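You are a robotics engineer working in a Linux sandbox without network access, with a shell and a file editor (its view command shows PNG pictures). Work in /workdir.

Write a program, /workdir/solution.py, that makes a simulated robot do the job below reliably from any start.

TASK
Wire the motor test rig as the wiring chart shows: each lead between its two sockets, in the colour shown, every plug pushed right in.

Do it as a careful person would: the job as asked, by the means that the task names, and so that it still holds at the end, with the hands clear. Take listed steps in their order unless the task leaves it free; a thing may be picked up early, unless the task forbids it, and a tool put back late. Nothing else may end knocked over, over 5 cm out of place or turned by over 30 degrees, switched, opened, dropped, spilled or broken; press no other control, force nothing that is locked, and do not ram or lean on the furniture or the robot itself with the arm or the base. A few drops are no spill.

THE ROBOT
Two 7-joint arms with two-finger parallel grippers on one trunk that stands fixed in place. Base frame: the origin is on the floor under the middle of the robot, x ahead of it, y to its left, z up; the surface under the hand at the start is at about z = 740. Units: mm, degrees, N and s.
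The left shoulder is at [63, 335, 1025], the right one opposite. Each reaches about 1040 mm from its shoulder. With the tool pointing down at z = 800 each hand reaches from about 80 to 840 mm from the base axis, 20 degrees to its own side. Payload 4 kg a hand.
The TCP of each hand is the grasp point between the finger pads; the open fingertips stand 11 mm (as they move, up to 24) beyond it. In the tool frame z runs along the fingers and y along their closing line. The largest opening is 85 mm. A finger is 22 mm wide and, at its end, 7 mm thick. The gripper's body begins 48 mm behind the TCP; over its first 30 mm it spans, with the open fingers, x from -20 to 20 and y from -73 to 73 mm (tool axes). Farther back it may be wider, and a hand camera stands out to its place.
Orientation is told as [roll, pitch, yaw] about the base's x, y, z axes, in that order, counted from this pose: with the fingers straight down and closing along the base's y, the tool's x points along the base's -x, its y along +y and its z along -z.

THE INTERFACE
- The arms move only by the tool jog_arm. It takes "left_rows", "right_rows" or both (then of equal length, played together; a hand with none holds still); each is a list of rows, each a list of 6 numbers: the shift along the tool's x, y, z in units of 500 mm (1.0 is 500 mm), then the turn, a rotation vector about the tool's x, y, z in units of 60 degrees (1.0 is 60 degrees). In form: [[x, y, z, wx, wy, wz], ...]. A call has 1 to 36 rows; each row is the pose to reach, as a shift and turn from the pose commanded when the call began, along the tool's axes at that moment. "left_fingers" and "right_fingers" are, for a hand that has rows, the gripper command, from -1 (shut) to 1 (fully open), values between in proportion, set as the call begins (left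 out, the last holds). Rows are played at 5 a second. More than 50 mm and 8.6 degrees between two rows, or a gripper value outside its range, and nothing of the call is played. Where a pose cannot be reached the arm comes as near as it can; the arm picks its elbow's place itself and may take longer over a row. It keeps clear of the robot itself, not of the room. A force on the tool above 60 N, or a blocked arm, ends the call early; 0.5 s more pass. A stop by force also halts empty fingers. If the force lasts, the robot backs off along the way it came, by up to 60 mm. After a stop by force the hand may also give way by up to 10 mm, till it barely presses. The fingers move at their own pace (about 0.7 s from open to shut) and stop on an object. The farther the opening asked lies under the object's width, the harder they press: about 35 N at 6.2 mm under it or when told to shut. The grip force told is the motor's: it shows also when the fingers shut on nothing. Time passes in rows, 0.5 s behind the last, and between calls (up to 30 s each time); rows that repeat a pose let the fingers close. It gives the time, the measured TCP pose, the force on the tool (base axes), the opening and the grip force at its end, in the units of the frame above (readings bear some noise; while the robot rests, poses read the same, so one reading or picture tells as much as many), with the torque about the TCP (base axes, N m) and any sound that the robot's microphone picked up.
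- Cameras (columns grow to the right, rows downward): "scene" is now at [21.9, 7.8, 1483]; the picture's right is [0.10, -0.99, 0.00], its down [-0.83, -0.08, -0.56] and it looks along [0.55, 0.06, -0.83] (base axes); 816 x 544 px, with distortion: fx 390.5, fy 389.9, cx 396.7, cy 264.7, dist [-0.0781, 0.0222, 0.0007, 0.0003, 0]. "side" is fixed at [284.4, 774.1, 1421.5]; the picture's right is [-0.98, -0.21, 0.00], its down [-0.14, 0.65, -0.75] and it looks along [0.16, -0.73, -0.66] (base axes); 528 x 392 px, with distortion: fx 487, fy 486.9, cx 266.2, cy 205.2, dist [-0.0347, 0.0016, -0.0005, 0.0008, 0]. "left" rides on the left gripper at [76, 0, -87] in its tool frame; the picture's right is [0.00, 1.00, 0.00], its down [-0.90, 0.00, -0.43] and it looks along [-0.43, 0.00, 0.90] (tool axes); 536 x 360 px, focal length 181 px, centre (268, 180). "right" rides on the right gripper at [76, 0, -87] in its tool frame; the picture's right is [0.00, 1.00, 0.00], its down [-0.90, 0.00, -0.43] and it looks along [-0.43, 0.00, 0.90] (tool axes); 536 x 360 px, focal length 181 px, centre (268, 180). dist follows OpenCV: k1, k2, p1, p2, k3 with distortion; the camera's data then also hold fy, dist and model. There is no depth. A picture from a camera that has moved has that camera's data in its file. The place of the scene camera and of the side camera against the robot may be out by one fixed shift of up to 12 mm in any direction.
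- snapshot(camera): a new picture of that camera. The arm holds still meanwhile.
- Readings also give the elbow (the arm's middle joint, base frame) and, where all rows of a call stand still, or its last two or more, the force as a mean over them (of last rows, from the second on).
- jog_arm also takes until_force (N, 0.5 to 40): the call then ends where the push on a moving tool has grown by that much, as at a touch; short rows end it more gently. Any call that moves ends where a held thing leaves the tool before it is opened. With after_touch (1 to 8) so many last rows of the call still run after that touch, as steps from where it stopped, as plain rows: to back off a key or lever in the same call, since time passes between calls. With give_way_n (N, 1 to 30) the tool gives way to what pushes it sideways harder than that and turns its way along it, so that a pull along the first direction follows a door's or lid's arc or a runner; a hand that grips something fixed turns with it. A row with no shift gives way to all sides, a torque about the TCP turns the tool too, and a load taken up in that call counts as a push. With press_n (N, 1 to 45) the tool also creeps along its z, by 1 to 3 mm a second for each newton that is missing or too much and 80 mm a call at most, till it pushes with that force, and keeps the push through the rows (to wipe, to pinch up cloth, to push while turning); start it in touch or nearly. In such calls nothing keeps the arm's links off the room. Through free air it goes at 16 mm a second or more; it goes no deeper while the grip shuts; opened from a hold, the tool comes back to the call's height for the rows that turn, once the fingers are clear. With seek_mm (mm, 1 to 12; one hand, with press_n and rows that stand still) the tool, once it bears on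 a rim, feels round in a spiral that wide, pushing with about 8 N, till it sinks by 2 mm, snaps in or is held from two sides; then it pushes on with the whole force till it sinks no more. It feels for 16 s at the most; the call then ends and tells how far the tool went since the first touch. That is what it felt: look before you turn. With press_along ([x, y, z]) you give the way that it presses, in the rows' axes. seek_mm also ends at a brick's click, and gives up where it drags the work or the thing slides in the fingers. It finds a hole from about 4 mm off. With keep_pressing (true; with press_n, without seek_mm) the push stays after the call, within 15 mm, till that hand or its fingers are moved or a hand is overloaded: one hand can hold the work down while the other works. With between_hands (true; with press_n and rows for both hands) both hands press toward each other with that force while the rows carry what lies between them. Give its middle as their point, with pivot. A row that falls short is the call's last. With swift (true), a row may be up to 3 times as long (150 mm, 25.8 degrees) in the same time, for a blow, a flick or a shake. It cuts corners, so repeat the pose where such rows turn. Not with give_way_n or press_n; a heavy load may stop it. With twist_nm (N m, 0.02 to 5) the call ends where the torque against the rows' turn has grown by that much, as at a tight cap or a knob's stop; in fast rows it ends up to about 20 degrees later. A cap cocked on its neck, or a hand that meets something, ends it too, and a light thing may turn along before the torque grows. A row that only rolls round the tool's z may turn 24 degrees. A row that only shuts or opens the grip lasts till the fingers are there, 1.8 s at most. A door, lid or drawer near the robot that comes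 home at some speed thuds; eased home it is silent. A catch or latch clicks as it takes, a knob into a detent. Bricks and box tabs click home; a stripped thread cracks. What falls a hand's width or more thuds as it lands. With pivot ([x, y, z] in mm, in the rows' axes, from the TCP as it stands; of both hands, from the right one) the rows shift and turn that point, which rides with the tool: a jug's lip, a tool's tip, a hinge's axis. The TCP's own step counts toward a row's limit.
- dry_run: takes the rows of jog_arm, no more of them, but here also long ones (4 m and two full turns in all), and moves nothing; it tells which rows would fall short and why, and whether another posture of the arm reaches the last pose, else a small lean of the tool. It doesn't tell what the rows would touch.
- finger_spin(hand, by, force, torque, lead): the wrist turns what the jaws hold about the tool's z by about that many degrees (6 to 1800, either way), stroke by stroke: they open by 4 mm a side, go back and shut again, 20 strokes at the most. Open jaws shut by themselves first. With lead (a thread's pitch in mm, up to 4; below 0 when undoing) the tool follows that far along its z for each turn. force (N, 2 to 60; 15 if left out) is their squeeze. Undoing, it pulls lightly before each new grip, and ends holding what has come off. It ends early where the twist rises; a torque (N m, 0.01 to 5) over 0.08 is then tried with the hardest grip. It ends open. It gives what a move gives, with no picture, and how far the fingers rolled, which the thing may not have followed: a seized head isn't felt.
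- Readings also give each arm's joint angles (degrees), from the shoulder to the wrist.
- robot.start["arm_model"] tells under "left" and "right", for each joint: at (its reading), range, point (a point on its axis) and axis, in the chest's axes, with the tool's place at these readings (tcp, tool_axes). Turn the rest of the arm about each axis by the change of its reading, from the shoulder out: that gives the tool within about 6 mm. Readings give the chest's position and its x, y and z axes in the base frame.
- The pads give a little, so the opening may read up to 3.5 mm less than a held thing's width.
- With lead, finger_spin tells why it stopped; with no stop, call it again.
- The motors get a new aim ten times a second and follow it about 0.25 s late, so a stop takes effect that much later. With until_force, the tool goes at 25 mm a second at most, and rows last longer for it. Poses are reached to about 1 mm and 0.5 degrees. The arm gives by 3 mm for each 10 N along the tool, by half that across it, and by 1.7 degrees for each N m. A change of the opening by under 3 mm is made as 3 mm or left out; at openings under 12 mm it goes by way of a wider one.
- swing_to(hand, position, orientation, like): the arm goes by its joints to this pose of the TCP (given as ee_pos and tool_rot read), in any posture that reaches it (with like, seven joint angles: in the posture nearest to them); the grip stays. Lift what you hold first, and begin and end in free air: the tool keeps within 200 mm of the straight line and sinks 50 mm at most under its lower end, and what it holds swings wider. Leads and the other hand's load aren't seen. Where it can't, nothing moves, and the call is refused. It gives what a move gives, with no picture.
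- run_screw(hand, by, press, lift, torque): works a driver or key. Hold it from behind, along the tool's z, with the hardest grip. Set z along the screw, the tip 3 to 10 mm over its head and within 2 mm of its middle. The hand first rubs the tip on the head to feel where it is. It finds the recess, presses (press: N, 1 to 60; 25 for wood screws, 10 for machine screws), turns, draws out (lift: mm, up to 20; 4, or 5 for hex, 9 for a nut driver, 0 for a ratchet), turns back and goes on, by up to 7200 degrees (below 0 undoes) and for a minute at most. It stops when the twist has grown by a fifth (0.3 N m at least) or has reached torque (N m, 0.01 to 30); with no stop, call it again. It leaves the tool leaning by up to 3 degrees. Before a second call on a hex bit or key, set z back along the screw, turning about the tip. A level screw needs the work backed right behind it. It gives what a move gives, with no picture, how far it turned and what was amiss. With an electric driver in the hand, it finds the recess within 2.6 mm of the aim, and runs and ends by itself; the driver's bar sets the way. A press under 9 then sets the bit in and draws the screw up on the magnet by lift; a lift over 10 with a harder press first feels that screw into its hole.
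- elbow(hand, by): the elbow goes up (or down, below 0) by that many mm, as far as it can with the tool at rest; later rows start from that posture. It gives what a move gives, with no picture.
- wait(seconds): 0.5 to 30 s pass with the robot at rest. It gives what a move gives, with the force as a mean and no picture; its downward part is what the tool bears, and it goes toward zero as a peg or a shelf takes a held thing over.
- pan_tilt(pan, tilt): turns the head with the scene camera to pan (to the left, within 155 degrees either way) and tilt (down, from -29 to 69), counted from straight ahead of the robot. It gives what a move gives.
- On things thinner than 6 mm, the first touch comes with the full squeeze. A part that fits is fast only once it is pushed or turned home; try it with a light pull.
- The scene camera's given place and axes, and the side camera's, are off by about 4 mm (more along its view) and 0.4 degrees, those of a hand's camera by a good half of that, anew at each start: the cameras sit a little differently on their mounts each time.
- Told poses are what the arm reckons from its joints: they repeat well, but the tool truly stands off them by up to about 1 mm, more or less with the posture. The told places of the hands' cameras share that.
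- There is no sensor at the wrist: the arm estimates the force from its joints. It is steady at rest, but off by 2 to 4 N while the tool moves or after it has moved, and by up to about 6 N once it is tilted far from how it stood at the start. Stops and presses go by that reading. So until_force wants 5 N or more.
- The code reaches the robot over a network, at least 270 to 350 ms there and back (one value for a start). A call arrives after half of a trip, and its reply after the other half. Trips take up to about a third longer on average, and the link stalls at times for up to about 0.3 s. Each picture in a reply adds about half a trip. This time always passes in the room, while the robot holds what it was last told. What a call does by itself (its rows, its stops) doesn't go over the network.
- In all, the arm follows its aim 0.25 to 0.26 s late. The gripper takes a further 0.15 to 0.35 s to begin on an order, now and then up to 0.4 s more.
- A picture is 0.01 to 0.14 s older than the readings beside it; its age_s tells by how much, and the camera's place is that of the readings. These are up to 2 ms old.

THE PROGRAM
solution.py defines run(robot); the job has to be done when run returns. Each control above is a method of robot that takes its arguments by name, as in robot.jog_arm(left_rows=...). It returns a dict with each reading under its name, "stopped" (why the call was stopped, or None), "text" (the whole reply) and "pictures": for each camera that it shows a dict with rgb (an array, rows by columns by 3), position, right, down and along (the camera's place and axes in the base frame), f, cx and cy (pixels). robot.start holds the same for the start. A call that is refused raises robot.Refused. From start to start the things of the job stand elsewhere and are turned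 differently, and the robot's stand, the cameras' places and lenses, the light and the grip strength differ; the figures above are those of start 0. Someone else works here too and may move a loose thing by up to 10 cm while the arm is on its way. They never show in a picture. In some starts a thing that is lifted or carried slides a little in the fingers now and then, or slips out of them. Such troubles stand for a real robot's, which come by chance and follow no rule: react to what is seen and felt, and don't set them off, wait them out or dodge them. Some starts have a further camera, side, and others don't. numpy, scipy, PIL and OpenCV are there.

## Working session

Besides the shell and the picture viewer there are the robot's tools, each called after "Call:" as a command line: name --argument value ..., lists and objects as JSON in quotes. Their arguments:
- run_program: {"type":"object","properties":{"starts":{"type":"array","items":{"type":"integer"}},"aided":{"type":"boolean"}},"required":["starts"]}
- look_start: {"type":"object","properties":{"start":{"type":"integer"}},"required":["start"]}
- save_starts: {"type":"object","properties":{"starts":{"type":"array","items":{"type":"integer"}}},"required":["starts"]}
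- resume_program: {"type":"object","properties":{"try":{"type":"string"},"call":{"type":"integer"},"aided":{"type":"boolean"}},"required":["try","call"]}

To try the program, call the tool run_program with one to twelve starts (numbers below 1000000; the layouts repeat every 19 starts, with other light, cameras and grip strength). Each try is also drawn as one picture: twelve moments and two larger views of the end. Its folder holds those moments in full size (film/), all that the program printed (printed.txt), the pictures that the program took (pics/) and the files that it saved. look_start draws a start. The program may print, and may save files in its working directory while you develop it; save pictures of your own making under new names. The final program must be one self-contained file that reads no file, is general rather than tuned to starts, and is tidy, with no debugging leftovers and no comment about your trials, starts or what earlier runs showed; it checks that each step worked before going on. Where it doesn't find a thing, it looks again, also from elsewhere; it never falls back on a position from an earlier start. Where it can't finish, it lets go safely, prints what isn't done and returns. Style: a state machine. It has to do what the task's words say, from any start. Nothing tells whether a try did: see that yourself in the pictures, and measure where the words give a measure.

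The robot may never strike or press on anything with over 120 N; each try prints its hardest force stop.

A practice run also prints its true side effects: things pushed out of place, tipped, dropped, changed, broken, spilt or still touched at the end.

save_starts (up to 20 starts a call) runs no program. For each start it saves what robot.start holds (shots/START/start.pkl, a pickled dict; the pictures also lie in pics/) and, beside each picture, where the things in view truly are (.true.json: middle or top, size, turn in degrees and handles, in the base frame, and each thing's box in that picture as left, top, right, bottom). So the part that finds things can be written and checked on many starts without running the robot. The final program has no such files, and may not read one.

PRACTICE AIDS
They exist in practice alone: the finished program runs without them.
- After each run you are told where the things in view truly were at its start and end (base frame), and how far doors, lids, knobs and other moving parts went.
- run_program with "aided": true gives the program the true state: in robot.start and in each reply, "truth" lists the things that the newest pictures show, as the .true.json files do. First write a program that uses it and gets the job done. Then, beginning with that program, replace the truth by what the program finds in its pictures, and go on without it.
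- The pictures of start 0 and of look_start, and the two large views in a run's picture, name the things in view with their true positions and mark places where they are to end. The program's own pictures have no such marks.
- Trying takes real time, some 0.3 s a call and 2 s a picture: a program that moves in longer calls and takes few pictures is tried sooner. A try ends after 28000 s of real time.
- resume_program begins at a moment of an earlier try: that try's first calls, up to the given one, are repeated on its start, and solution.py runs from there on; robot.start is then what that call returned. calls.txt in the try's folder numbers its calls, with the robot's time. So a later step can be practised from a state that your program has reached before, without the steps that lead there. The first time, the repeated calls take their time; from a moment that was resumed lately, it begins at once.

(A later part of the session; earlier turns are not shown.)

```bash
cd /workdir && sed -n 520,1000p solution.py
```

```text
        turned = Hold(self.foot, self.lean + lean)
        shift = across * turned.across + [0, sideways, 0] - along * turned.axis
        return Hold(self.foot + GRIP_HEIGHT * (self.axis - turned.axis) + shift, turned.lean)

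    def rim(self, view, pose, length, angles):
        """Pixels of the body's rim, this far above its foot; angle 0 is the side that shows."""
        angles = np.radians(angles + 180 * self.slanted)[:, None]
        ring = PLUG_RADIUS * (np.cos(angles) * self.across + np.sin(angles) * [0, 1, 0])
        return view.project(pose[0] + (self.foot + length * self.axis + ring) @ pose[1].T)


def see_body_ends(view, colour, pose, hold):
    """How far the held plug's foot and top show from where the hold puts them: (column, two rows), or None."""
    def at(image, pixels):
        return ndimage.map_coordinates(image, [pixels[..., 1], pixels[..., 0]], order=1, mode="nearest")

    tones = np.sqrt(cv2.GaussianBlur(view.rgb, (0, 0), 0.5) / view.white)
    match = view.likeness(colour)
    columns, rows = np.arange(-4, 4.1, 0.25), np.arange(-26, 26.1, 0.25)
    shifts = np.stack(np.meshgrid(columns, rows, indexing="ij"), -1)[:, :, None]

    def edge(length, angles, full):
        pixels = hold.rim(view, pose, length, angles)
        tangent = unit(hold.rim(view, pose, length, angles + 1) - pixels)
        normal = tangent[:, ::-1] * [1, -1]
        step = [at(tones[..., k], pixels + shifts + normal) - at(tones[..., k], pixels + shifts - normal)
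                for k in range(3)]
        strength = np.linalg.norm(step, axis=0)
        return (strength / (strength + full)).mean(-1)

    def beside(image, length, angles, upward):
        """The image's mean along an arc of the rim, so many pixels toward the plug's top."""
        pixels = hold.rim(view, pose, length, angles) + (0, -upward if hold.slanted else upward)
        return at(image, pixels + shifts).mean(-1)

    near = np.linspace(-70, 70, 11)
    arc = near[3:-3]
    foot, top = edge(0, near, 0.3), edge(BODY_LENGTH, near + 180, 0.1) + edge(BODY_LENGTH, near, 0.1)
    if hold.slanted:    # the body lies in the fingers' shade, against the bright rack
        foot *= ramp(beside(tones.mean(2), 0, arc, -3) - beside(tones.mean(2), 0, arc, 3), -0.05, 0.25)
        top *= 0.2 + 0.5 * beside(match, BODY_LENGTH, arc + 180, -4)
    else:
        foot *= 0.3 + beside(match, 0, arc, 3) - 0.7 * beside(match, 0, arc, -3)
        top *= 0.2 + 0.5 * beside(match, BODY_LENGTH - 5, arc, 0)
    top -= 0.3 * beside(match, BODY_LENGTH, arc + 180, 3)
    total = foot[:, :, None] + top[:, None, :] - 0.008 * np.abs(rows[:, None] - rows) - 0.004 * np.abs(rows[:, None])
    i, j, k = np.unravel_index(np.argmax(total), total.shape)
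    return np.array([columns[i], rows[j], rows[k]]) if foot[i, j] > 0.2 else None


def see_pin(view, pose, hold, shift):
    """How many pixels of the brass pin show past the body's foot, or None if it isn't plain to see."""
    tones = np.sqrt(view.rgb / view.white)
    lengths = np.arange(1.75, 18, 0.25)
    rim = hold.rim(view, pose, 0, np.array([-45.0, -35, -12, -6, 0, 6, 12, 35, 45])) + shift
    columns, rows = np.moveaxis(rim[:, None] - lengths[:, None] * [0, 1], -1, 0)
    brass = ndimage.map_coordinates(tones[..., :2].mean(2) - tones[..., 2], [rows, columns], order=1, mode="nearest")
    ridge = brass[2:7].mean(0) - brass[[0, 1, 7, 8]].mean(0)
    gain = np.cumsum(np.clip(ridge / max(0.035, ridge[:10].max() / 2) - 1, -1, 1))
    return lengths[np.argmax(gain)] if gain.max() > 1 and not hold.slanted else None


def measure_hold(view, colour, pose, hold, depth=None):
    """The hold as the picture shows it, or None. `depth`, if felt, is how far the tip lies below the TCP."""
    def marks(hold):
        foot = hold.rim(view, pose, 0, np.array([-35.0, 35.0])).mean(0)
        top = hold.rim(view, pose, BODY_LENGTH, np.array([0.0, 180.0]))[:, 1].mean()
        tip = view.project(pose[0] + pose[1] @ (hold.tip + hold.across))
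        return np.r_[foot, top, hold.rim(view, pose, 0, np.zeros(1))[0, 1] - tip[1]]

    def misfit(change, slack):
        new = hold.slid(*change)
        felt = 0.0 if depth is None else (pose[1][2] @ new.tip + depth) / 0.7
        return np.r_[(marks(new) - seen) / blur, felt, change / slack]

    shifts = see_body_ends(view, colour, pose, hold)
    if shifts is None:
        return None
    pin = see_pin(view, pose, hold, shifts[:2])
    seen = np.r_[marks(hold)[:3] + shifts, pin or 0.0]
    blur = np.array([0.6, 0.6, 100.0 if abs(shifts[2]) > 10 else 0.6 if hold.slanted else 4.0, 0.9 if pin else np.inf])
    still, slid = (least_squares(misfit, np.zeros(4), args=(np.array(slack),))
                   for slack in ((1.5, 3.0, 0.5, 1.0), (1.0, 3.0, 3.0, 15.0)))
    return hold.slid(*(still.x if still.cost < slid.cost + 4 else slid.x))


class Loose:
    """A plug that lies somewhere: the middle of its body, and the bearing and slope of its pin."""

    def __init__(self, x, y, z, yaw, slope=0.0):
        self.middle, self.yaw, self.slope = np.array([x, y, z], float), float(yaw), float(slope)
        self.axis = -np.cos(np.radians(slope)) * heading(yaw) - np.sin(np.radians(slope)) * UP
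        self.foot = self.middle - self.axis * BODY_LENGTH / 2

    def reversed(self):
        return Loose(*self.middle, self.yaw + 180, -self.slope)


def spot_loose(views, colour, area, levels):
    """The middles of plug-sized patches of the colour on these levels, the strongest first."""
    step, spots = 2.0, []
    thick = cv2.getStructuringElement(cv2.MORPH_ELLIPSE, (5, 5))
    for level in levels:
        grid = level_grid(*area, level + PLUG_RADIUS, step)
        seen = np.array([view.shows(grid) for view in views])
        maps = np.array([cv2.morphologyEx(view.sample(view.patches(colour), grid), cv2.MORPH_OPEN, thick)
                         for view in views])
        score = ndimage.gaussian_filter((maps * seen).sum(0) / np.maximum(seen.sum(0), 2), 2.5)
        peaks = (score == ndimage.maximum_filter(score, 11)) & (score > 0.2)
        spots += zip(score[peaks], grid[peaks])
    return [place for _, place in sorted(spots, key=lambda spot: -spot[0])]


def fit_loose(views, colour, guess):
    """The lying plug that fits the views best near the guess, and its score."""
    views = [view for view in views if view.shows(guess)]
    if len(views) < 2:
        return None, 0.0

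    def scores(poses):
        slope = np.radians(poses[:, 4:])
        axes = -np.cos(slope) * heading(poses[:, 3]) - np.sin(slope) * UP
        feet = poses[:, :3] - axes * BODY_LENGTH / 2
        fits = [body_score(view, view.patches(colour), feet, axes) for view in views]
        return np.mean(fits, 0) - 0.002 * np.abs(poses[:, 2] - guess[2])

    def refine(poses, tipping):
        """Climb from the best of the poses: the score reached, and its pose."""
        steps = np.unique(np.array(list(product((-1, 0, 1), repeat=5))) * (1, 1, 1.3, 4, tipping), axis=0)
        best = poses[np.argmax(scores(poses))]
        for size in (2, 2, 2, 2, 1, 1, 1, 0.5, 0.5):
            poses = best + size * steps
            fits = scores(poses)
            weight = np.clip(fits - fits.max() + 0.01, 0, None)
            best = weight @ poses / weight.sum()
        return fits.max(), best

    places = guess + level_grid((-9, 10), (-9, 10), 0, 3).reshape(-1, 3)
    level = np.array([(*place, yaw, 0) for place, yaw in product(places, range(0, 360, 15))])
    sloped = refine(np.concatenate([level + (0, 0, rise, 0, slope) for rise, slope in ((0, 25), (6, 25), (0, 60))]), 5)
    flat = refine(np.r_[level, [sloped[1] * (1, 1, 1, 1, 0)]], 0)
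    score, best = sloped if sloped[0] > flat[0] + 0.06 else flat
    ways = [Loose(*best), Loose(*best).reversed()]
    evidence = [pin_evidence(views, colour, way) for way in ways]
    return ways[np.argmax(evidence)], float(score + 0.12 * max(evidence))


def pin_evidence(views, colour, plug):
    """How well the views show a brass pin, and the cord's stub, at what is taken for the plug's foot."""
    pin = plug.foot - plug.axis * np.arange(4.0, 13.1, 1.5)[:, None]
    across = heading(plug.yaw + 90)
    roll = np.radians(np.arange(-30.0, 211.0, 15.0))[:, None, None]
    spokes = np.cos(roll) * across + np.sin(roll) * np.cross(across, plug.axis)
    stub = plug.foot + CORD_HEIGHT * plug.axis + spokes * np.arange(8.0, 17.0, 2.0)[:, None]
    ridges, stubs = [], []
    for view in views:
        tones = np.sqrt(view.rgb / view.white)
        aside = unit(np.cross(plug.foot - view.position, plug.axis))
        lines = [view.sample(tones, pin + offset * aside) for offset in np.arange(-5, 5.1, 1.0)]
        brass = [line[:, :2].mean(1) - line[:, 2] for line in lines]
        ridges.append(max(np.median(brass[k] - np.maximum(brass[k - 4], brass[k + 4])) for k in (4, 5, 6)))
        stubs.append(view.sample(view.likeness(colour), stub).min(1))
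    return min(np.mean(ridges) / 0.06, 1.5) + np.mean(stubs, 0).max()


# ---------------------------------------------------------------------------------------- the arms

def finger_reach(opening):
    """How far the fingertips stand beyond the TCP."""
    return 23.0 - 12.0 * (opening / 85.0) ** 2.4


def hand_shape(opening):
    """Points on the fingers, their links, the camera and the gripper's body, in the tool's frame."""
    half, tip = opening / 2, finger_reach(opening)
    edge = [(half, tip), (half + 7, tip), (half + 13, tip - 10), (half + 14, tip - 39), (half + 22, tip - 42),
            (half + 31, tip - 45), (half * 0.8 + 39, -34), (half * 0.6 + 47, -47), (half * 0.3 + 58, -60), (68, -73)]
    points = [(x, y, z) for y, z in edge for x in (-11.5, 0, 11.5)]
    points += [(x, y, z) for x, z in ((20, -52), (66, -95), (80, -89), (92, -85), (103, -105), (-45, -85), (-56, -85))
               for y in (6, 19)]
    return np.array([(x, side * y, z) for x, y, z in points for side in (1, -1)])


class Hand:
    """One arm with its gripper and camera."""

    def __init__(self, robot, name):
        self.robot, self.name = robot, name
        self.side = 1 if name == "left" else -1
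        self.shoulder = np.array([63.0, 335.0 * self.side, 1025.0])
        self.mount, self.white = np.zeros(6), None
        self.misses = []            # how far from the aim plugs went home, in the tool's axes
        self.popped = False         # whether a plug was heard to leave its socket
        self.shut = False           # whether the fingers were last told to shut
        self.fell_short = False     # whether a pose was out of reach since the arm was last parked
        self.reply = robot.start

    @property
    def position(self):
        return np.array(self.reply[self.name + "_ee_pos"], float)

    @property
    def axes(self):
        roll, pitch, yaw = self.reply[self.name + "_tool_rot"]
        return tool_axes(yaw, pitch, roll)

    @property
    def pose(self):
        return self.position, self.axes

    @property
    def opening(self):
        return self.reply[self.name + "_opening"]

    @property
    def holding(self):
        return self.shut and self.opening > 8

    @property
    def joints(self):
        return self.reply[self.name + "_joint angles"]

    @property
    def cramped(self):
        """Whether the arm has drifted into a poor posture, as with its wrist bent the other way."""
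        return self.fell_short or self.joints[5] < 10

    @property
    def bias(self):
        return np.median([np.zeros(3)] + self.misses, axis=0)

    def wound(self, place, yaw):
        """How far the last joint is wound up with this yaw: it is at its ends near 0 and 360."""
        return (self.side * (yaw - bearing(place - self.shoulder))) % 360

    def stretch(self, place, axes):
        """How much too far from the shoulder the wrist would be, or too near to it."""
        distance = np.linalg.norm(place - WRIST_LENGTH * axes[:, 2] - self.shoulder, axis=-1)
        return np.maximum(distance - ARM_REACH[1], ARM_REACH[0] - distance)

    def within_reach(self, place, axes):
        """The place, shifted on its level toward the shoulder or away from it as far as needed."""
        wrist = place - WRIST_LENGTH * axes[:, 2] - self.shoulder
        near, far = np.sqrt(np.maximum(np.square(ARM_REACH) - wrist[2] ** 2, 0))
        distance = np.linalg.norm(wrist[:2])
        return place + (np.clip(distance, near, far) - distance) * heading(bearing(wrist))

    def row_to(self, place, axes):
        origin, frame = self.pose
        angle = Rotation.from_matrix(frame.T @ axes).as_rotvec(degrees=True)
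        return [float(v) for v in np.r_[frame.T @ (place - origin) / 500, angle / 60]]

    def jog(self, poses, opening=None, **options):
        """Play the poses as the rows of one call. True unless it ended early."""
        if opening is not None:
            self.shut = opening == 0
            options[self.name + "_fingers"] = float(np.clip(opening / 42.5 - 1, -1, 1))
        options[self.name + "_rows"] = [self.row_to(*pose) for pose in poses]
        self.reply = self.robot.jog_arm(**options)
        self.popped |= self.heard("pop")
        short = "out of reach" in self.reply["text"]
        self.fell_short |= short
        return not (short or self.reply["stopped"])

    def move(self, *goals, step=35.0, **options):
        """Go straight from goal to goal, each a place or (place, axes), and come to rest. True if it got there."""
        p0, r0 = self.pose
        poses = []
        for goal in goals:
            p1, r1 = goal if isinstance(goal, tuple) else (goal, r0)
            swing = Rotation.from_matrix(r0.T @ r1).as_rotvec(degrees=True)
            count = int(np.ceil(max(np.linalg.norm(p1 - p0) / step, np.linalg.norm(swing) / 7.0, 1e-6)))
            poses += [(p0 + (p1 - p0) * k / count, r0 @ turn(swing, k / count)) for k in range(1, count + 1)]
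            p0, r0 = poses[-1]
        for part in (poses[k:k + 20] for k in range(0, len(poses), 20)):
            if not self.jog(part + part[-1:] * 2, **options):
                break
        near = np.linalg.norm(self.position - p0) < 6 and np.abs(self.axes - r0).max() < 0.08
        return near and not self.reply["stopped"]

    def travel(self, place, axes, height, **options):
        """Go to the pose at no less than this height, round the way that the last joint allows."""
        start, now = self.pose
        angles = [Rotation.from_matrix(r @ TOOL_DOWN).as_euler("xyz", degrees=True) for r in (now, axes)]
        winding = 180 - self.joints[6]
        winding += wrap(self.wound(start, angles[0][2]) - winding)
        angles[0][2] = bearing(start - self.shoulder) + self.side * winding
        angles[1][2] = bearing(place - self.shoulder) + self.side * self.wound(place, angles[1][2])
        ends = [np.r_[p[:2], max(p[2], height)] for p in (start, place)]
        legs = int(abs(angles[1][2] - angles[0][2]) // 60) + 1
        goals = []
        for share in np.linspace(0, 1, legs + 1):
            roll, pitch, yaw = angles[0] + share * (angles[1] - angles[0])
            attitude = tool_axes(yaw, pitch, roll)
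            goals.append((self.within_reach(ends[0] + share * (ends[1] - ends[0]), attitude), attitude))
        return self.move(*goals, (np.array(place, float), axes), **options)

    def rise(self, by, **options):
        return self.move(self.position + by * UP, **options)

    def park(self):
        """Go out of the scene camera's view, into a posture that leaves every joint room."""
        place, yaw = [350.0, 480.0 * self.side, 1030.0], 80.0 * self.side
        self.travel(np.array(place), tool_axes(yaw), 1000)
        try:
            self.reply = self.robot.swing_to(hand=self.name, position=place, orientation=[0.0, 0.0, yaw],
                                             like=[-27.0, 5.0, 0.0, 105.0, 0.0, 70.0, 127.0])
        except self.robot.Refused:
            pass
        self.fell_short = False

    def grip(self, opening):
        self.jog([self.pose], opening)

    def press(self, force, rows=2, **options):
        """Push straight down."""
        self.jog([self.pose] * rows, press_n=force, press_along=[float(v) for v in -self.axes[2]], **options)

    def heard(self, sound):
        return any(line.startswith("heard") and sound in line for line in self.reply["text"].splitlines())

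    def look(self):
        return View(self.robot.snapshot(camera=self.name)["pictures"][self.name], self.mount, self.white)


# ----------------------------------------------------------------------------------------- the job

class End:
    """One plug of a lead: where it is and where it has to go."""

    def __init__(self, hand, colour, slot, socket, standing):
        self.hand, self.colour, self.slot, self.socket = hand, colour, slot, socket
        self.partner = None
        self.standing = standing    # whether it is thought to stand in its slot
        self.lies_at = None         # where it was last known to lie
        self.laid = False           # whether it was put down out of the way, to wait for its turn
        self.fallen = False         # whether its socket was felt to be empty since it was set in
        self.done = False
        self.tries = self.setbacks = self.hauls = 0
        self.failures = []

    def can_be_hauled(self):
        return self.hauls < 3 and (self.partner.done or self.partner.standing)

    def urgency(self):
        """Plugs that lie about come first, and those that give trouble last."""
        return 2 if self.setbacks >= 3 else int(self.standing or self.laid)

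    def note_failure(self, place, axes=TOOL_DOWN):
        self.setbacks += 1
        self.failures.append((place, axes))

    def distrust(self, place, axes=TOOL_DOWN):
        """A cost for grips and slots that are like those that have failed."""
        return sum(25 * np.exp(-np.sum((place - at) ** 2) / 50 - np.sum((axes - turned) ** 2) / 0.15)
                   for at, turned in self.failures)


def grip_place(foot, axes):
    """Where the TCP grips the upright plug with this foot."""
    return foot + GRIP_HEIGHT * UP - PAD_POINT * axes[:, 2]


def loose_grips(plug):
    """Ways to grip a lying plug, as (cost, kind, yaw, pitch, opening, where the middle of the fingertips goes)."""
    aside = heading(plug.yaw + 90)
    attitudes = [(25 + 0.2 * abs(pitch), "across", about, pitch) for about in (0, 180) for pitch in (0, 15, -15, -30)]
    attitudes += [(0.6 * more, "slanted", 0, SLANT + more - 90 - plug.slope) for more in (0, 5, 10, 15)
                  if -25 < plug.slope < 15 + more]
    gaps = (6.5, 6.5), (8, 3), (3, 8), (2.5, 2.5), (8, 0.8), (0.8, 8)
    for attitude, twist, along, (left, right) in product(attitudes, range(-24, 25, 12), (0, 4, -5), gaps):
        cost, kind, about, pitch = attitude
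        width = 2 * PLUG_RADIUS + 20 * np.tan(np.radians(abs(twist)))
        cost += 8 / (min(left, right) + 0.5) + 0.4 * abs(twist) + max(along, -2.5 * along)
        middle = plug.foot + (GRIP_HEIGHT + along - 4 * (kind == "slanted")) * plug.axis + (left - right) / 2 * aside
        yield cost, kind, plug.yaw + about + twist, pitch, width + left + right, middle
    for about, shift, along in product((90, -90), (0, 3, -3, 6, -6), (0, 4, -4)):
        middle = plug.middle + (along - PIN_LENGTH / 2) * plug.axis + shift * aside
        yield 40 + abs(shift) + abs(along) + abs(plug.slope), "endwise", plug.yaw + about, 0, 58, middle


class Wiring:
    """The state machine. Each state is a method that returns the next one."""

    def __init__(self, robot):
        self.robot = robot
        self.hands = [Hand(robot, name) for name in ("left", "right")]
        self.head_poses = iter(HEAD_POSES)
        self.unsurveyed = list(self.hands)
        self.board = self.chart = None
        self.wires, self.ends, self.racks = [], [], {}
        self.unseen, self.shaken = set(), set()     # plugs in their sockets, yet to be looked at or pushed again
        self.hand = self.end = None                 # who works, and on which plug
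        self.hold = self.loose = None               # how that plug is held, or how it lies
        self.lay_pose = self.lay_spot = None        # how and where it can be put down
        self.spin = 0.0                             # how it is to be turned
        self.yaw = self.rack_yaw = 0.0              # the tool's yaw for setting it in, and for putting it back
        self.target = self.depth = None             # the hole, and how far the tip was felt to be below the TCP
        self.attempts = self.mishaps = 0            # at this hole, and steps that broke off

    def run(self):
        state = self.study_chart
        while state is not None and self.mishaps <= MAX_MISHAPS + 1:
            try:
                state = state()
            except (self.robot.Refused, ValueError) as error:
                print(f"The step '{state.__name__}' broke off: {error}")
                self.mishaps += 1
                state = self.let_go
        missing = self.free_sockets()
        print("Not done: no plug is home in " + ", ".join(missing) if missing else "Done: every lead is wired.")

    # ---- what is known of the rig

    def free_sockets(self):
        taken = {end.socket for end in self.ends if end.done}
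        return [name for name in SOCKETS if name not in taken]

    def on_own_side(self, spot):
        """The place of a spot of the board that is given for the left hand, mirrored for the right one."""
        return self.board.place(np.multiply(spot, (1, self.hand.side)))

    def foot_of(self, end):
        return self.board.socket(end.socket) if end.done else end.slot

    def upright_plugs(self):
        """The colour and the foot of each plug that stands in a rack or a socket."""
        return [(end.colour, self.foot_of(end)) for end in self.ends if end.done or end.standing]

    def ground(self, points, margin=0.0):
        """The height of whatever stands within the margin of each point, leads aside."""
        board = self.board
        x, y, _ = board.local(points).T
        height = np.full(len(points), board.table)
        for (x0, x1, y0, y1), top, _ in ((BOARD_SPAN, 0, None),) + PARTS:
            covered = (x > x0 - margin) & (x < x1 + margin) & (y > y0 - margin) & (y < y1 + margin)
            height[covered] = board.origin[2] + top
        for slots in self.racks.values():
            way, offsets = unit(slots[-1] - slots[0]), points - slots.mean(0)
            along, across = np.abs(offsets @ way), np.abs(offsets @ np.cross(UP, way))
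            height[(along < RACK_PITCH * 3.8 + margin) & (across < RACK_WIDTH / 2 + margin)] = slots[0, 2]
        for _, foot in self.upright_plugs():
            height[np.linalg.norm((points - foot)[:, :2], axis=1) < PLUG_RADIUS + 1.5 + margin] = foot[2] + BODY_LENGTH
        return height

    def strain(self, place, axes, yaw, opening=GRIP_OPENING):
        """How awkward a pose is for the working hand: its last joint, its reach and the chart count."""
        hand = self.hand
        wound = hand.wound(place, yaw)
        joint = 0.3 * max(0, 35 - wound, wound - 140) + 10 * max(0, 14 - wound, wound - 346)
        stretch = hand.stretch(np.array([place, np.r_[place[:2], self.board.origin[2] + 95]]), axes).max()
        room = self.chart.clearance(place + hand_shape(opening) @ axes.T).min()
        return joint + 2 * max(0, stretch) + 3 * max(0, 14 - room)

    def crowding(self, place, axes, opening):
        """A cost for a pose in which the hand would touch the rig, or nearly so."""
        points = place + hand_shape(opening) @ axes.T
        inside, near, fairly_near = ((self.ground(points, margin) - points[:, 2]).max() for margin in (0, 1.2, 3))
        return (inside > 0) * (40 + 3 * inside) + 8 * (near > 0) + 6 * (fairly_near > 0)

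    def pinches_upright(self, place, axes, opening):
        """Whether a plug that stands somewhere would be between the fingers."""
        tops = np.array([foot + (BODY_LENGTH - 3) * UP for _, foot in self.upright_plugs()]).reshape(-1, 3)
        x, y, z = ((tops - place) @ axes).T
        return np.any((np.abs(x) < 11 + PLUG_RADIUS) & (np.abs(y) < opening / 2) & (z < finger_reach(opening)))

    def track_board(self, view, search=True, afresh=False):
        """Correct the board's place by the free sockets in view; search for it if they aren't as expected."""
        board, rings = self.board, find_rings(view, self.board, self.free_sockets())
        if search and (afresh or not rings):
            moved, _ = search_board(view, self.board, 110, 12)
            found = find_rings(view, moved, self.free_sockets())
            if len(found) > len(rings):
                board, rings = moved, found
        if rings:
            self.board = fit_board(view, rings, board)

    def take_turn(self, hand):
        """One arm works at a time, from a good posture and with the other out of its way."""
        if self.hand is not None and (self.hand is not hand or hand.cramped):
            self.hand.park()
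```

```bash
cd /workdir && sed -n 1000,1500p solution.py
```

```text
            self.hand.park()
        self.hand = hand
        return hand

    def look_down(self, spot, height=70):
        """A picture from right above the spot, or from as near to that as the reach and the chart allow."""
        hand, height = self.hand, self.board.origin[2] + height
        axes = tool_axes(hand.side * 90)
        place = hand.within_reach(np.r_[spot[:2], height] - CAMERA_OFFSET * axes[:, 0], axes)
        while self.chart.clearance(place + hand_shape(GRIP_OPENING) @ axes.T).min() < 15:
            place[0] -= 5
        hand.travel(place, axes, height, opening=GRIP_OPENING)
        return hand.look()

    # ---- states: getting to know the rig

    def study_chart(self):
        """Find the board and read the chart with the head's camera, from another angle each time."""
        for hand in self.hands:
            hand.park()
        for head_pose in self.head_poses:
            if head_pose:
                self.robot.pan_tilt(**head_pose)
            view = View(self.robot.snapshot(camera="scene")["pictures"]["scene"])
            board, _ = search_board(view, Board(*WORK_AREA, TABLE_HEIGHT + BOARD_HEIGHT, 0), WORK_REACH, 30)
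            chart = search_chart(view, board)
            wires = chart and read_chart(view, chart)
            if wires:
                self.board, self.chart, self.wires = board, chart, wires
                return self.survey
        return self.finish

    def survey(self):
        """Calibrate the next hand's camera on the board."""
        hand = self.take_turn(self.unsurveyed[0])
        side, views, rings = hand.side, [], []
        for offset, yaw, pitch, roll in SURVEY_POSES:
            axes = tool_axes(side * yaw, pitch, side * roll)
            place = hand.within_reach(self.board.origin + np.multiply(offset, (1, side, 1)), axes)
            hand.travel(place, axes, self.board.origin[2] + (80 if views else 150))
            views.append(hand.look())
            board, _ = search_board(views[-1], self.board, *((12, 1.5) if any(rings) else (110, 9)))
            found = find_rings(views[-1], board, self.free_sockets())
            if len(found) >= 3:
                self.board = fit_board(views[-1], found, board, free_height=True)
            rings.append(find_rings(views[-1], self.board, self.free_sockets()) if len(found) >= 3 else {})
        if sum(map(bool, rings)) < 3:
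            return self.study_chart
        hand.mount, self.board = calibrate(views, rings, self.board)
        view, names = next(pair for pair in zip(views, rings) if pair[1])
        hand.white = paper_white(view, self.board, names)
        return self.read_rack

    def read_rack(self):
        """List the plugs in the rack on the working hand's side, and give each its socket."""
        hand, ends = self.hand, []
        for spot in (None,) + RACK_SPOTS:
            view = hand.look() if spot is None else self.look_down(self.on_own_side(spot), 130)
            slots, colours, scores = find_rack(view, self.board, hand.side)
            found = self.match_leads(slots, colours, scores > 0.3)
            if len(found) > len(ends):
                ends, self.racks[hand] = found, slots
            if len(ends) == RACK_SLOTS:
                break
        self.ends += ends
        self.unsurveyed.remove(hand)
        return self.choose

    def match_leads(self, slots, colours, filled):
        """The ends of the rack's leads. Each lead gets the open wire of its colour that lies most on its side."""
        hand, ends = self.hand, []
        for k, colour in enumerate(colours):
            taken = {end.socket for end in self.ends + ends}
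            wires = [wire[1:] for wire in self.wires if wire[0] == colour and wire[1] not in taken]
            if wires and filled[2 * k:2 * k + 2].any():
                sockets = max(wires, key=lambda names: hand.side * sum(SOCKETS[name][1] for name in names))
                sockets = sorted(sockets, key=lambda name: (SOCKETS[name][0], -hand.side * SOCKETS[name][1]))
                pair = [End(hand, colour, slots[i], name, filled[i]) for i, name in enumerate(sockets, 2 * k)]
                pair[0].partner, pair[1].partner = pair[1], pair[0]
                ends += pair
        return ends

    def next_end(self):
        """The plug whose turn it is. Those in a rack go from its near end to the far one."""
        return min((end for end in self.ends if not end.done and end.tries < MAX_TRIES), key=End.urgency, default=None)

    def choose(self):
        if self.hand.popped:
            self.shaken = {end for end in self.ends if end.done}
            self.unseen |= self.shaken
            self.hand.popped = False
        self.end = self.next_end()
        if self.shaken or (self.unseen and not self.end):
            return self.inspect
        if not self.end:
            return self.survey if self.unsurveyed else self.finish
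        self.end.tries += 1
        self.take_turn(self.end.hand)
        return self.find if self.end.standing else self.search

    # ---- states: from the rack to the socket

    def attitudes(self, foot, target, spin):
        """Yaws for gripping and for inserting, `spin` apart if possible, and a pitch that suits both."""
        hand, side, best = self.hand, self.hand.side, (np.inf,)
        slacks = 0, -10, 10, -20, 20, -40, 40, -70, 70, -110, 110
        for slack, pitch, yaw in product(slacks, range(0, -31, -3), range(-20, 161, 5)):
            yaws = side * yaw, side * (yaw + slack) + spin
            past_the_stop = abs(hand.wound(foot, yaws[0]) - hand.wound(target, yaws[1])) > 180
            cost = 0.5 * abs(pitch) + 0.3 * abs(slack) + 0.02 * abs(side * yaws[1] - 60) + 1000 * past_the_stop
            for at, angle in zip((foot, target), yaws):
                if cost < best[0]:
                    axes = tool_axes(angle, pitch)
                    place = grip_place(at, axes)
                    cost += self.strain(place, axes, angle) + (self.end.distrust(place, axes) if self.end else 0)
            if cost < best[0]:
                best = cost, *yaws, pitch
        return best[1:]

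    def sight_upright(self):
        """Look closely at the upright plug, from two sides if in doubt: its foot and its cord's bearing, or Nones."""
        hand, end = self.hand, self.end
        guess = self.foot_of(end)
        others = [self.look_down(guess - (50, 0, 0))] if end.tries > 1 else []
        yaw, _, pitch = self.attitudes(guess, self.board.socket(end.socket), 0)
        axes = tool_axes(yaw, pitch)
        hand.travel(grip_place(guess, axes) + 45 * UP + 15 * heading(yaw), axes, self.board.origin[2] + 75,
                    opening=GRIP_OPENING)
        view = hand.look()
        foot, score = fit_standing([view], end.colour, guess)
        score = min([score] + [fit_standing([other], end.colour, foot, 1.0)[1] for other in others])
        return (foot, cord_bearing(view, end.colour, foot)) if score > UPRIGHT_SCORE else (None, None)

    def grip_upright(self, foot, target, spin):
        """Grip the upright plug so that it can be turned by `spin` and set in the target. True if it is held."""
        hand, end = self.hand, self.end
        self.rack_yaw, self.yaw, pitch = self.attitudes(foot, target, spin)
        axes = tool_axes(self.rack_yaw, pitch)
        place = grip_place(foot, axes)
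        if hand.move((place + 28 * UP, axes)) and hand.move((place, axes), step=12):
            hand.grip(0)
            if 11.0 < hand.opening < 13.6:
                self.hold = Hold(hand.axes.T @ (foot - hand.position) * (1, 0, 1), -pitch)
                self.lay_spot = self.outside(end.slot)
                self.lay_pose = self.lay_spot + 40 * UP, axes
                end.standing = end.done = end.laid = end.fallen = False
                end.lies_at = None
                return True
        end.note_failure(place, axes)
        hand.grip(GRIP_OPENING)
        hand.rise(45)
        return False

    def find(self):
        """Find the plug in its slot, and how to turn it so that its cord will lie clear of the other plugs."""
        hand, end = self.hand, self.end
        foot, cord = self.sight_upright()
        if foot is None:
            end.standing = False
            return self.search
        end.slot = foot
        way = hand.side * (bearing(foot - self.board.socket(end.socket)) - self.board.yaw)
        at_edge = abs(SOCKETS[end.socket][1]) > 80
        way = np.clip(way + CORD_SWEEP, *CORD_WAYS[at_edge]) + hand.side * self.board.yaw
        self.spin = np.clip(wrap(hand.side * way - (hand.side * 90 if cord is None else cord)), -110, 110)
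        return self.pick

    def pick(self):
        end = self.end
        if self.grip_upright(end.slot, self.board.socket(end.socket), self.spin):
            return self.carry
        end.standing = end.setbacks % 2 == 1    # after every second failure it is searched for afresh
        return self.choose

    def over(self, target, height):
        """The pose that holds the plug upright with its tip this high over the target."""
        axes = tool_axes(self.yaw, -self.hold.lean)
        return target + height * UP + axes @ (self.hand.bias - self.hold.tip), axes

    def sunk(self):
        """How far the held plug's tip is below the rim of the target."""
        return self.target[2] - (self.hand.position + self.hand.axes @ self.hold.tip)[2]

    def miss(self):
        """How far the hand has gone sideways from its aim."""
        return (self.hand.position - self.over(self.target, 0)[0]) * (1, 1, 0)

    def carry(self):
        """Lift the plug and bring it over its socket, stopping if its cord pulls."""
        hand, socket = self.hand, self.board.socket(self.end.socket)
        self.depth, self.attempts = None, 0
        place, axes = self.over(socket, CARRY_HEIGHT)
        way = hand.position + 25 * UP, np.r_[hand.position[:2], place[2]], (place, axes)
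        arrived = hand.move(*way, step=20, until_force=CORD_PULL)
        if not hand.holding:
            return self.lost
        if arrived:
            return self.aim
        self.end.note_failure(grip_place(socket, axes), axes)
        return self.stand if hand.fell_short else self.unhook

    def unhook(self):
        """Lift the cord off what holds it, such as the rack's near end. Failing that, put the plug back."""
        hand, anchor = self.hand, self.foot_of(self.end.partner)
        place, axes = self.over(self.board.socket(self.end.socket), CARRY_HEIGHT)
        spot = anchor + 0.3 * CORD_LENGTH * heading(bearing(self.racks[hand][0] - anchor))
        high = hand.within_reach(spot + 0.75 * CORD_LENGTH * UP, hand.axes)
        hand.move(np.r_[hand.position[:2], max(hand.position[2], place[2])], np.r_[spot[:2], place[2] + 30], high,
                  step=20, until_force=CORD_PULL)
        arrived = hand.holding and hand.move((place, axes), step=20, until_force=CORD_PULL)
        if not hand.holding:
            return self.lost
        return self.aim if arrived else self.stand

    def aim(self):
        """Correct the hold and the socket's place by pictures from over the socket."""
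        hand = self.hand
        for high in (True, False):
            if not high:
                hand.move(self.over(self.board.socket(self.end.socket), 10), step=12, until_force=12)
            if not hand.holding:
                return self.lost
            view, before = hand.look(), self.board
            self.track_board(view, search=high, afresh=self.attempts >= 2)
            hold = measure_hold(view, self.end.colour, hand.pose, self.hold, self.depth)
            self.hold, self.depth = hold or self.hold, None
            if high and np.linalg.norm(self.board.origin - before.origin) > 10:
                hand.move(self.over(self.board.socket(self.end.socket), CARRY_HEIGHT))
        self.target = self.board.socket(self.end.socket)
        return self.insert

    def feel_for_hole(self, spiral):
        """Touch down on the target, and feel round for its hole if need be. True once the pin is well in."""
        hand = self.hand
        hand.move(self.over(self.target, 5), step=10, until_force=12)
        if hand.holding:
            hand.move(self.over(self.target, -7.5), step=2, until_force=6)
        if hand.holding and self.sunk() > 3.5:
            hand.press(10, rows=4, give_way_n=1)
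        self.depth = hand.position[2] - self.target[2]
        if hand.holding and -3.5 < self.sunk() < 7:
            hand.press(10, seek_mm=spiral)
            if hand.holding and 3 < self.sunk() < 7:
                hand.press(10, rows=6, give_way_n=1)
        return hand.holding and 6.5 < self.sunk() < PIN_LENGTH + 6

    def insert(self):
        """Set the pin in its socket and push the plug home, giving way sideways so that it doesn't jam."""
        hand, end = self.hand, self.end
        if not self.feel_for_hole(4):
            if not hand.holding:
                return self.lost
            self.attempts += 1
            hand.rise(CARRY_HEIGHT)
            return self.aim if self.attempts < 4 else self.stand
        snapped = hand.heard("snap")
        hand.press(20, rows=8, give_way_n=1)
        snapped |= hand.heard("snap")
        if snapped:
            hand.misses.append(hand.bias + hand.axes.T @ self.miss())
            self.set_done(end)
        hand.grip(GRIP_OPENING)
        hand.rise(50)
        return self.choose if snapped else self.seat

    def set_done(self, end):
        end.done = True
        self.unseen.add(end)

    def press_top(self, end):
        """Push on the top of a plug in its socket with the shut fingertips. True if it is there, and home."""
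        hand = self.hand
        top = self.board.socket(end.socket) + BODY_LENGTH * UP
        yaw, _, pitch = self.attitudes(top, top, 0)
        axes = tool_axes(yaw, pitch)
        place = top - finger_reach(0) * axes[:, 2]
        hand.travel(place + 22 * UP, axes, top[2] + 45, opening=0)
        hand.move(place - 8 * UP, step=2, until_force=6)
        home, end.fallen = False, hand.position[2] < place[2] - 5
        for force in TOP_PUSHES:
            if not (home or end.fallen):
                hand.press(force, rows=8, give_way_n=1)
                end.fallen = hand.position[2] < place[2] - 5
                home = not end.fallen and (hand.heard("snap") or abs(hand.position[2] - place[2]) < 2.5)
        hand.rise(45)
        return home

    def seat(self):
        if self.press_top(self.end):
            self.set_done(self.end)
        return self.choose

    # ---- states: a plug that lies about

    def lost(self):
        """The plug has left the fingers. It may have dropped back into its slot."""
        self.hand.grip(max(GRIP_OPENING, self.hand.opening))
        self.end.standing, self.end.tries = True, self.end.tries + 1
        return self.find

    def look_for_loose(self, spots):
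        """Pictures from over the spots, without the things that could be taken for the lost plug."""
        colour, views = self.end.colour, [self.look_down(spot) for spot in spots]
        for view in views:
            for foot in (foot for shade, foot in self.upright_plugs() if shade == colour):
                view.hide(colour, outline(view, foot, UP, 1.5))
            for span, top, _ in (part for part in PARTS if part[2] == colour):
                corners = self.board.place([(x, y) for x in span[:2] for y in span[2:]])
                view.hide(colour, np.r_[corners, corners + top / 2 * UP])
        return views

    def examine(self, place):
        """Look closely at what may be the lost plug; give it if it is."""
        offsets = (-55, 0), (0, -45 * self.hand.side), (45, 0)
        views = self.look_for_loose([place[:2] + offset for offset in offsets])
        spots = spot_loose(views, self.end.colour, [(at - 50, at + 50) for at in place[:2]], [place[2] - PLUG_RADIUS])
        fits = [fit_loose(views, self.end.colour, spot) for spot in [place] + spots[:2]]
        plug, score = max(fits, key=lambda fit: fit[1])
        return plug if score > LOOSE_SCORE else None

    def search(self):
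        """Look for the plug in its socket, where it last lay, beside the board, on the board and outside."""
        hand, end = self.hand, self.end
        first, views, tried = self.racks[hand][0], [], []
        if not end.laid:
            views = self.look_for_loose([self.board.socket(end.socket) + (ahead, 0, 0) for ahead in (-45, 45)])
            self.track_board(views[0])
            if not end.fallen and self.stands_in_socket(end, views):
                return self.seat
        self.loose = None if end.lies_at is None else self.examine(end.lies_at)
        area = (first[0] - 70, first[0] + 400), sorted(first[1] + hand.side * np.array([-330, 260]))
        for outward in (85, -25, 170, -135) if end.laid else (-25, -135, 85, -245):
            if self.loose:
                break
            views += self.look_for_loose([first + (ahead, hand.side * outward, 0) for ahead in (40, 150, 260)])
            spots = spot_loose(views, end.colour, area, np.linspace(self.board.table, self.board.origin[2], 3))
            spots = [spot for spot in spots if self.chart.clearance(spot) > 0
                     and self.ground(spot[None])[0] < spot[2] + 8]
            fits = sorted((fit_loose(views, end.colour, spot) for spot in spots[:14]), key=lambda fit: -fit[1])
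            for plug in [plug for plug, score in fits[:4] if score > LOOSE_SCORE - 0.15]:
                if not self.loose and all(np.linalg.norm(plug.middle - at) > 15 for at in tried):
                    tried.append(plug.middle)
                    self.loose = self.examine(plug.middle)
        end.lies_at, end.laid = self.loose and self.loose.middle, False
        if self.loose:
            return self.pick_loose
        if end.can_be_hauled():
            return self.haul
        end.standing, end.tries, end.setbacks = True, end.tries + 3, end.setbacks + 3
        return self.choose

    def stands_in_socket(self, end, views):
        foot = self.board.socket(end.socket)
        views = [view for view in views if view.shows(foot) and np.linalg.norm((view.position - foot)[:2]) < 130]
        scores = sorted(max(fit_standing([view], end.colour, foot + rise * UP, 2.0)[1] for rise in (0, 5))
                        for view in views)
        return len(scores) >= 2 and scores[-2] > 0.4

    def outside(self, slot):
        """Where a plug lies on the open table beside this slot."""
        return np.r_[slot[:2] + (0, self.hand.side * 100), self.board.table + PLUG_RADIUS]

    def clear_spot(self):
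        """The place outside the rack that is most free of leads, within the reach of the cord and the arm."""
        hand, end, slots = self.hand, self.end, self.racks[self.hand]
        middle = self.outside(end.slot)
        view = self.look_down(middle)
        grid = middle + level_grid((-160, 161), (-70, 71), 0, 2.0)
        leads = np.max([view.sample(view.patches(colour), grid) for colour in COLOURS], 0)
        cost = 400 * ndimage.gaussian_filter(np.where(view.shows(grid), leads, 0.1), 9)
        cost += np.abs(grid - middle) @ (0.1, 0.3, 0)
        for excess in (np.linalg.norm(grid - self.foot_of(end.partner), axis=-1) - 290,
                       hand.stretch(grid + 130 * UP, TOOL_DOWN) + 15, 75 - self.chart.clearance(grid),
                       slots[0, 0] - grid[..., 0], hand.side * (middle[1] - grid[..., 1]) - 35):
            cost += 2 * np.maximum(excess, 0)
        return grid.reshape(-1, 3)[np.argmin(cost)]

    def best_loose_grip(self):
        """The grip for the lying plug that has the most room: (kind, place, axes, opening)."""
        hand, plug, best = self.hand, self.loose, (np.inf,)
        floor = self.ground(plug.middle[None])[0]
        for cost, kind, yaw, pitch, opening, middle in sorted(loose_grips(plug), key=lambda grip: grip[0]):
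            if cost >= best[0]:
                break
            axes = tool_axes(yaw, pitch)
            tips = np.r_[middle[:2], np.clip(floor + 1, middle[2] - 9, middle[2] - 4) + 11.5 * abs(axes[2, 0])]
            place = tips - finger_reach(opening) * axes[:, 2]
            cost += self.crowding(place, axes, opening) + self.end.distrust(place, axes)
            cost += 100 * self.pinches_upright(place, axes, opening)
            cost += 0.5 * self.strain(place, axes, yaw, opening) + 5 * max(0, hand.stretch(place + 80 * UP, axes))
            wound = (hand.wound(place, yaw) + LAY_WAY - hand.side * plug.yaw) % 360
            cost += (kind != "slanted") * (max(0, 20 - wound, wound - 340) + 0.05 * abs(wound - 100))
            if cost < best[0]:
                best = cost, kind, place, axes, opening
        return best[1:]

    def pick_loose(self):
        """Grip the lying plug: on the slant if there is room, so that it can be stood up, else as it fits."""
        hand, end, plug = self.hand, self.end, self.loose
        kind, place, axes, opening = self.best_loose_grip()
        if end.can_be_hauled() and (self.crowding(place, axes, opening) > 40 or end.setbacks >= 2):
            return self.haul
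        self.lay_spot = self.clear_spot()
        width = BODY_LENGTH + PIN_LENGTH if kind == "endwise" else 2 * PLUG_RADIUS
        above = np.r_[place[:2], self.board.origin[2] + 70]
        if hand.travel(above, axes, above[2], opening=opening):
            hand.move((place + 18 * UP, axes), step=15, until_force=10)
            touched = not hand.move((place - UP, axes), step=3, until_force=6)
            if 2 < hand.position[2] - place[2] < 18:
                hand.press(8, rows=6, give_way_n=2)
            if hand.position[2] < place[2] + 3.5:
                lift = finger_reach(width) - finger_reach(opening) + 0.8 * touched
                hand.move(np.r_[hand.position[:2], max(hand.position[2], place[2] - 1) + lift])
                hand.grip(0)
        if hand.holding and width - 3.5 < hand.opening < width + 4:
            lean = np.degrees(np.arccos(-hand.axes[:, 2] @ plug.axis))
            self.hold = Hold(hand.axes.T @ (plug.foot - hand.position) * (1, 0, 1), -lean)
            swing = turn(UP, wrap(hand.side * LAY_WAY - plug.yaw))
            self.lay_pose = self.lay_spot + swing @ (hand.position - plug.middle), swing @ hand.axes
            hand.rise(30, step=3, until_force=CORD_PULL)
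            free = not hand.reply["stopped"]
            if free and hand.move(np.r_[hand.position[:2], self.board.origin[2] + 95], step=15) and hand.holding:
                end.laid, end.setbacks = True, 0
                return self.stand if kind == "slanted" and self.next_end() in (end, None) else self.lay_down
        end.note_failure(place, axes)
        hand.grip(opening)
        hand.move(np.r_[hand.position[:2], max(hand.position[2], above[2])], step=20)
        return self.shed

    def haul(self):
        """Fetch a plug out of a tight or unknown place by its lead.

        Its partner is lifted until the plug hangs free, so that it can be let down outside the rack, and put back.
        """
        hand, end, partner = self.hand, self.end, self.end.partner
        spot = self.clear_spot()
        source = (end.slot + self.board.socket(end.socket)) / 2 if end.lies_at is None else end.lies_at
        put_back = self.carry if partner.done else self.stand
        end.hauls, self.end = end.hauls + 1, partner
        foot, _ = self.sight_upright()
        if foot is None or not self.grip_upright(foot, foot, 0):
            return self.choose
        self.unseen.discard(partner)
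        hand.rise(24, step=3)
        hand.popped = False
        low, high = self.board.table + CORD_LENGTH * np.array([0.55, 1.35])
        axes = tool_axes(bearing(source - hand.shoulder) + hand.side * 40, HAUL_PITCH)
        hand.move(hand.position + 70 * UP, (np.r_[source[:2], low], axes), step=20)
        if hand.holding:
            hand.move(np.r_[source[:2], high], step=10, until_force=CORD_PULL)
        if hand.holding and not hand.reply["stopped"]:
            hand.move(np.r_[spot[:2], high], np.r_[spot[:2], self.board.table + 0.85 * CORD_LENGTH], step=8)
            end.lies_at, end.laid, end.setbacks = spot, True, 0
        if hand.holding:
            hand.move(self.over(foot, 75), step=15)
        return put_back if hand.holding else self.lost

    def lay_down(self):
        """Put the plug on the open table outside the rack, turned so that it can be gripped on the slant."""
        hand, end = self.hand, self.end
        place, axes = self.lay_pose
        hand.travel(place + 40 * UP, axes, self.board.origin[2] + 95, step=25, until_force=CORD_PULL)
        if not hand.holding:
            return self.lost
        if hand.reply["stopped"]:   # a lead has come along and pulls: give it slack, and go no farther
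            hand.move((hand.position + 30 * heading(bearing(self.board.origin - hand.position)), axes))
            shift = (hand.position - place) * (1, 1, 0)
            place, self.lay_spot = place + shift, self.lay_spot + shift
        hand.move((place - 3 * UP, axes), step=4, until_force=6)
        end.lies_at, end.laid = self.lay_spot, True
        hand.grip(max(GRIP_OPENING, hand.opening + 14))
        hand.move(np.r_[hand.position[:2], self.board.origin[2] + 70], step=20)
        return self.shed

    def shed(self):
        """Rise over the board's side, so that a lead that hangs on a finger slides off and can't drag the board."""
        hand = self.hand
        spot = self.on_own_side((np.clip(self.board.local(hand.position)[0], -50, 90), BOARD_SPAN[3]))
        low = hand.within_reach(np.r_[spot[:2], hand.position[2]], hand.axes)
        hand.move(low, hand.within_reach(spot + 0.6 * CORD_LENGTH * UP, hand.axes), step=20, until_force=CORD_PULL)
        return self.choose

    def stand(self):
        """Stand the held plug in a free slot of the rack, from where it can be gripped afresh."""
        hand, end, options = self.hand, self.end, []
        taken = [foot for _, foot in self.upright_plugs()]
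        liked = hand.side * 130 if self.hold.slanted else self.rack_yaw
        for slot, self.yaw in product(self.racks[hand], liked + hand.side * np.arange(-60, 6, 5)):
            if all(np.linalg.norm(slot - foot) > 15 for foot in taken):
                pose = self.over(slot, -PIN_LENGTH)
                cost = self.strain(*pose, self.yaw) + self.crowding(*pose, GRIP_OPENING) + end.distrust(slot)
                cost += 0.1 * np.linalg.norm(slot - end.slot) + 0.3 * abs(self.yaw - liked)
                options.append((cost, self.yaw, slot))
        _, self.yaw, slot = min(options, key=lambda option: option[0])
        arrived = hand.travel(*self.over(slot, 27), self.board.origin[2] + 95, step=25)
        for _ in range(3 if arrived else 0):
            if not hand.holding:
                return self.lost
            view = hand.look()
            hold = measure_hold(view, end.colour, hand.pose, self.hold)
            self.target = find_slot(view, slot)
```

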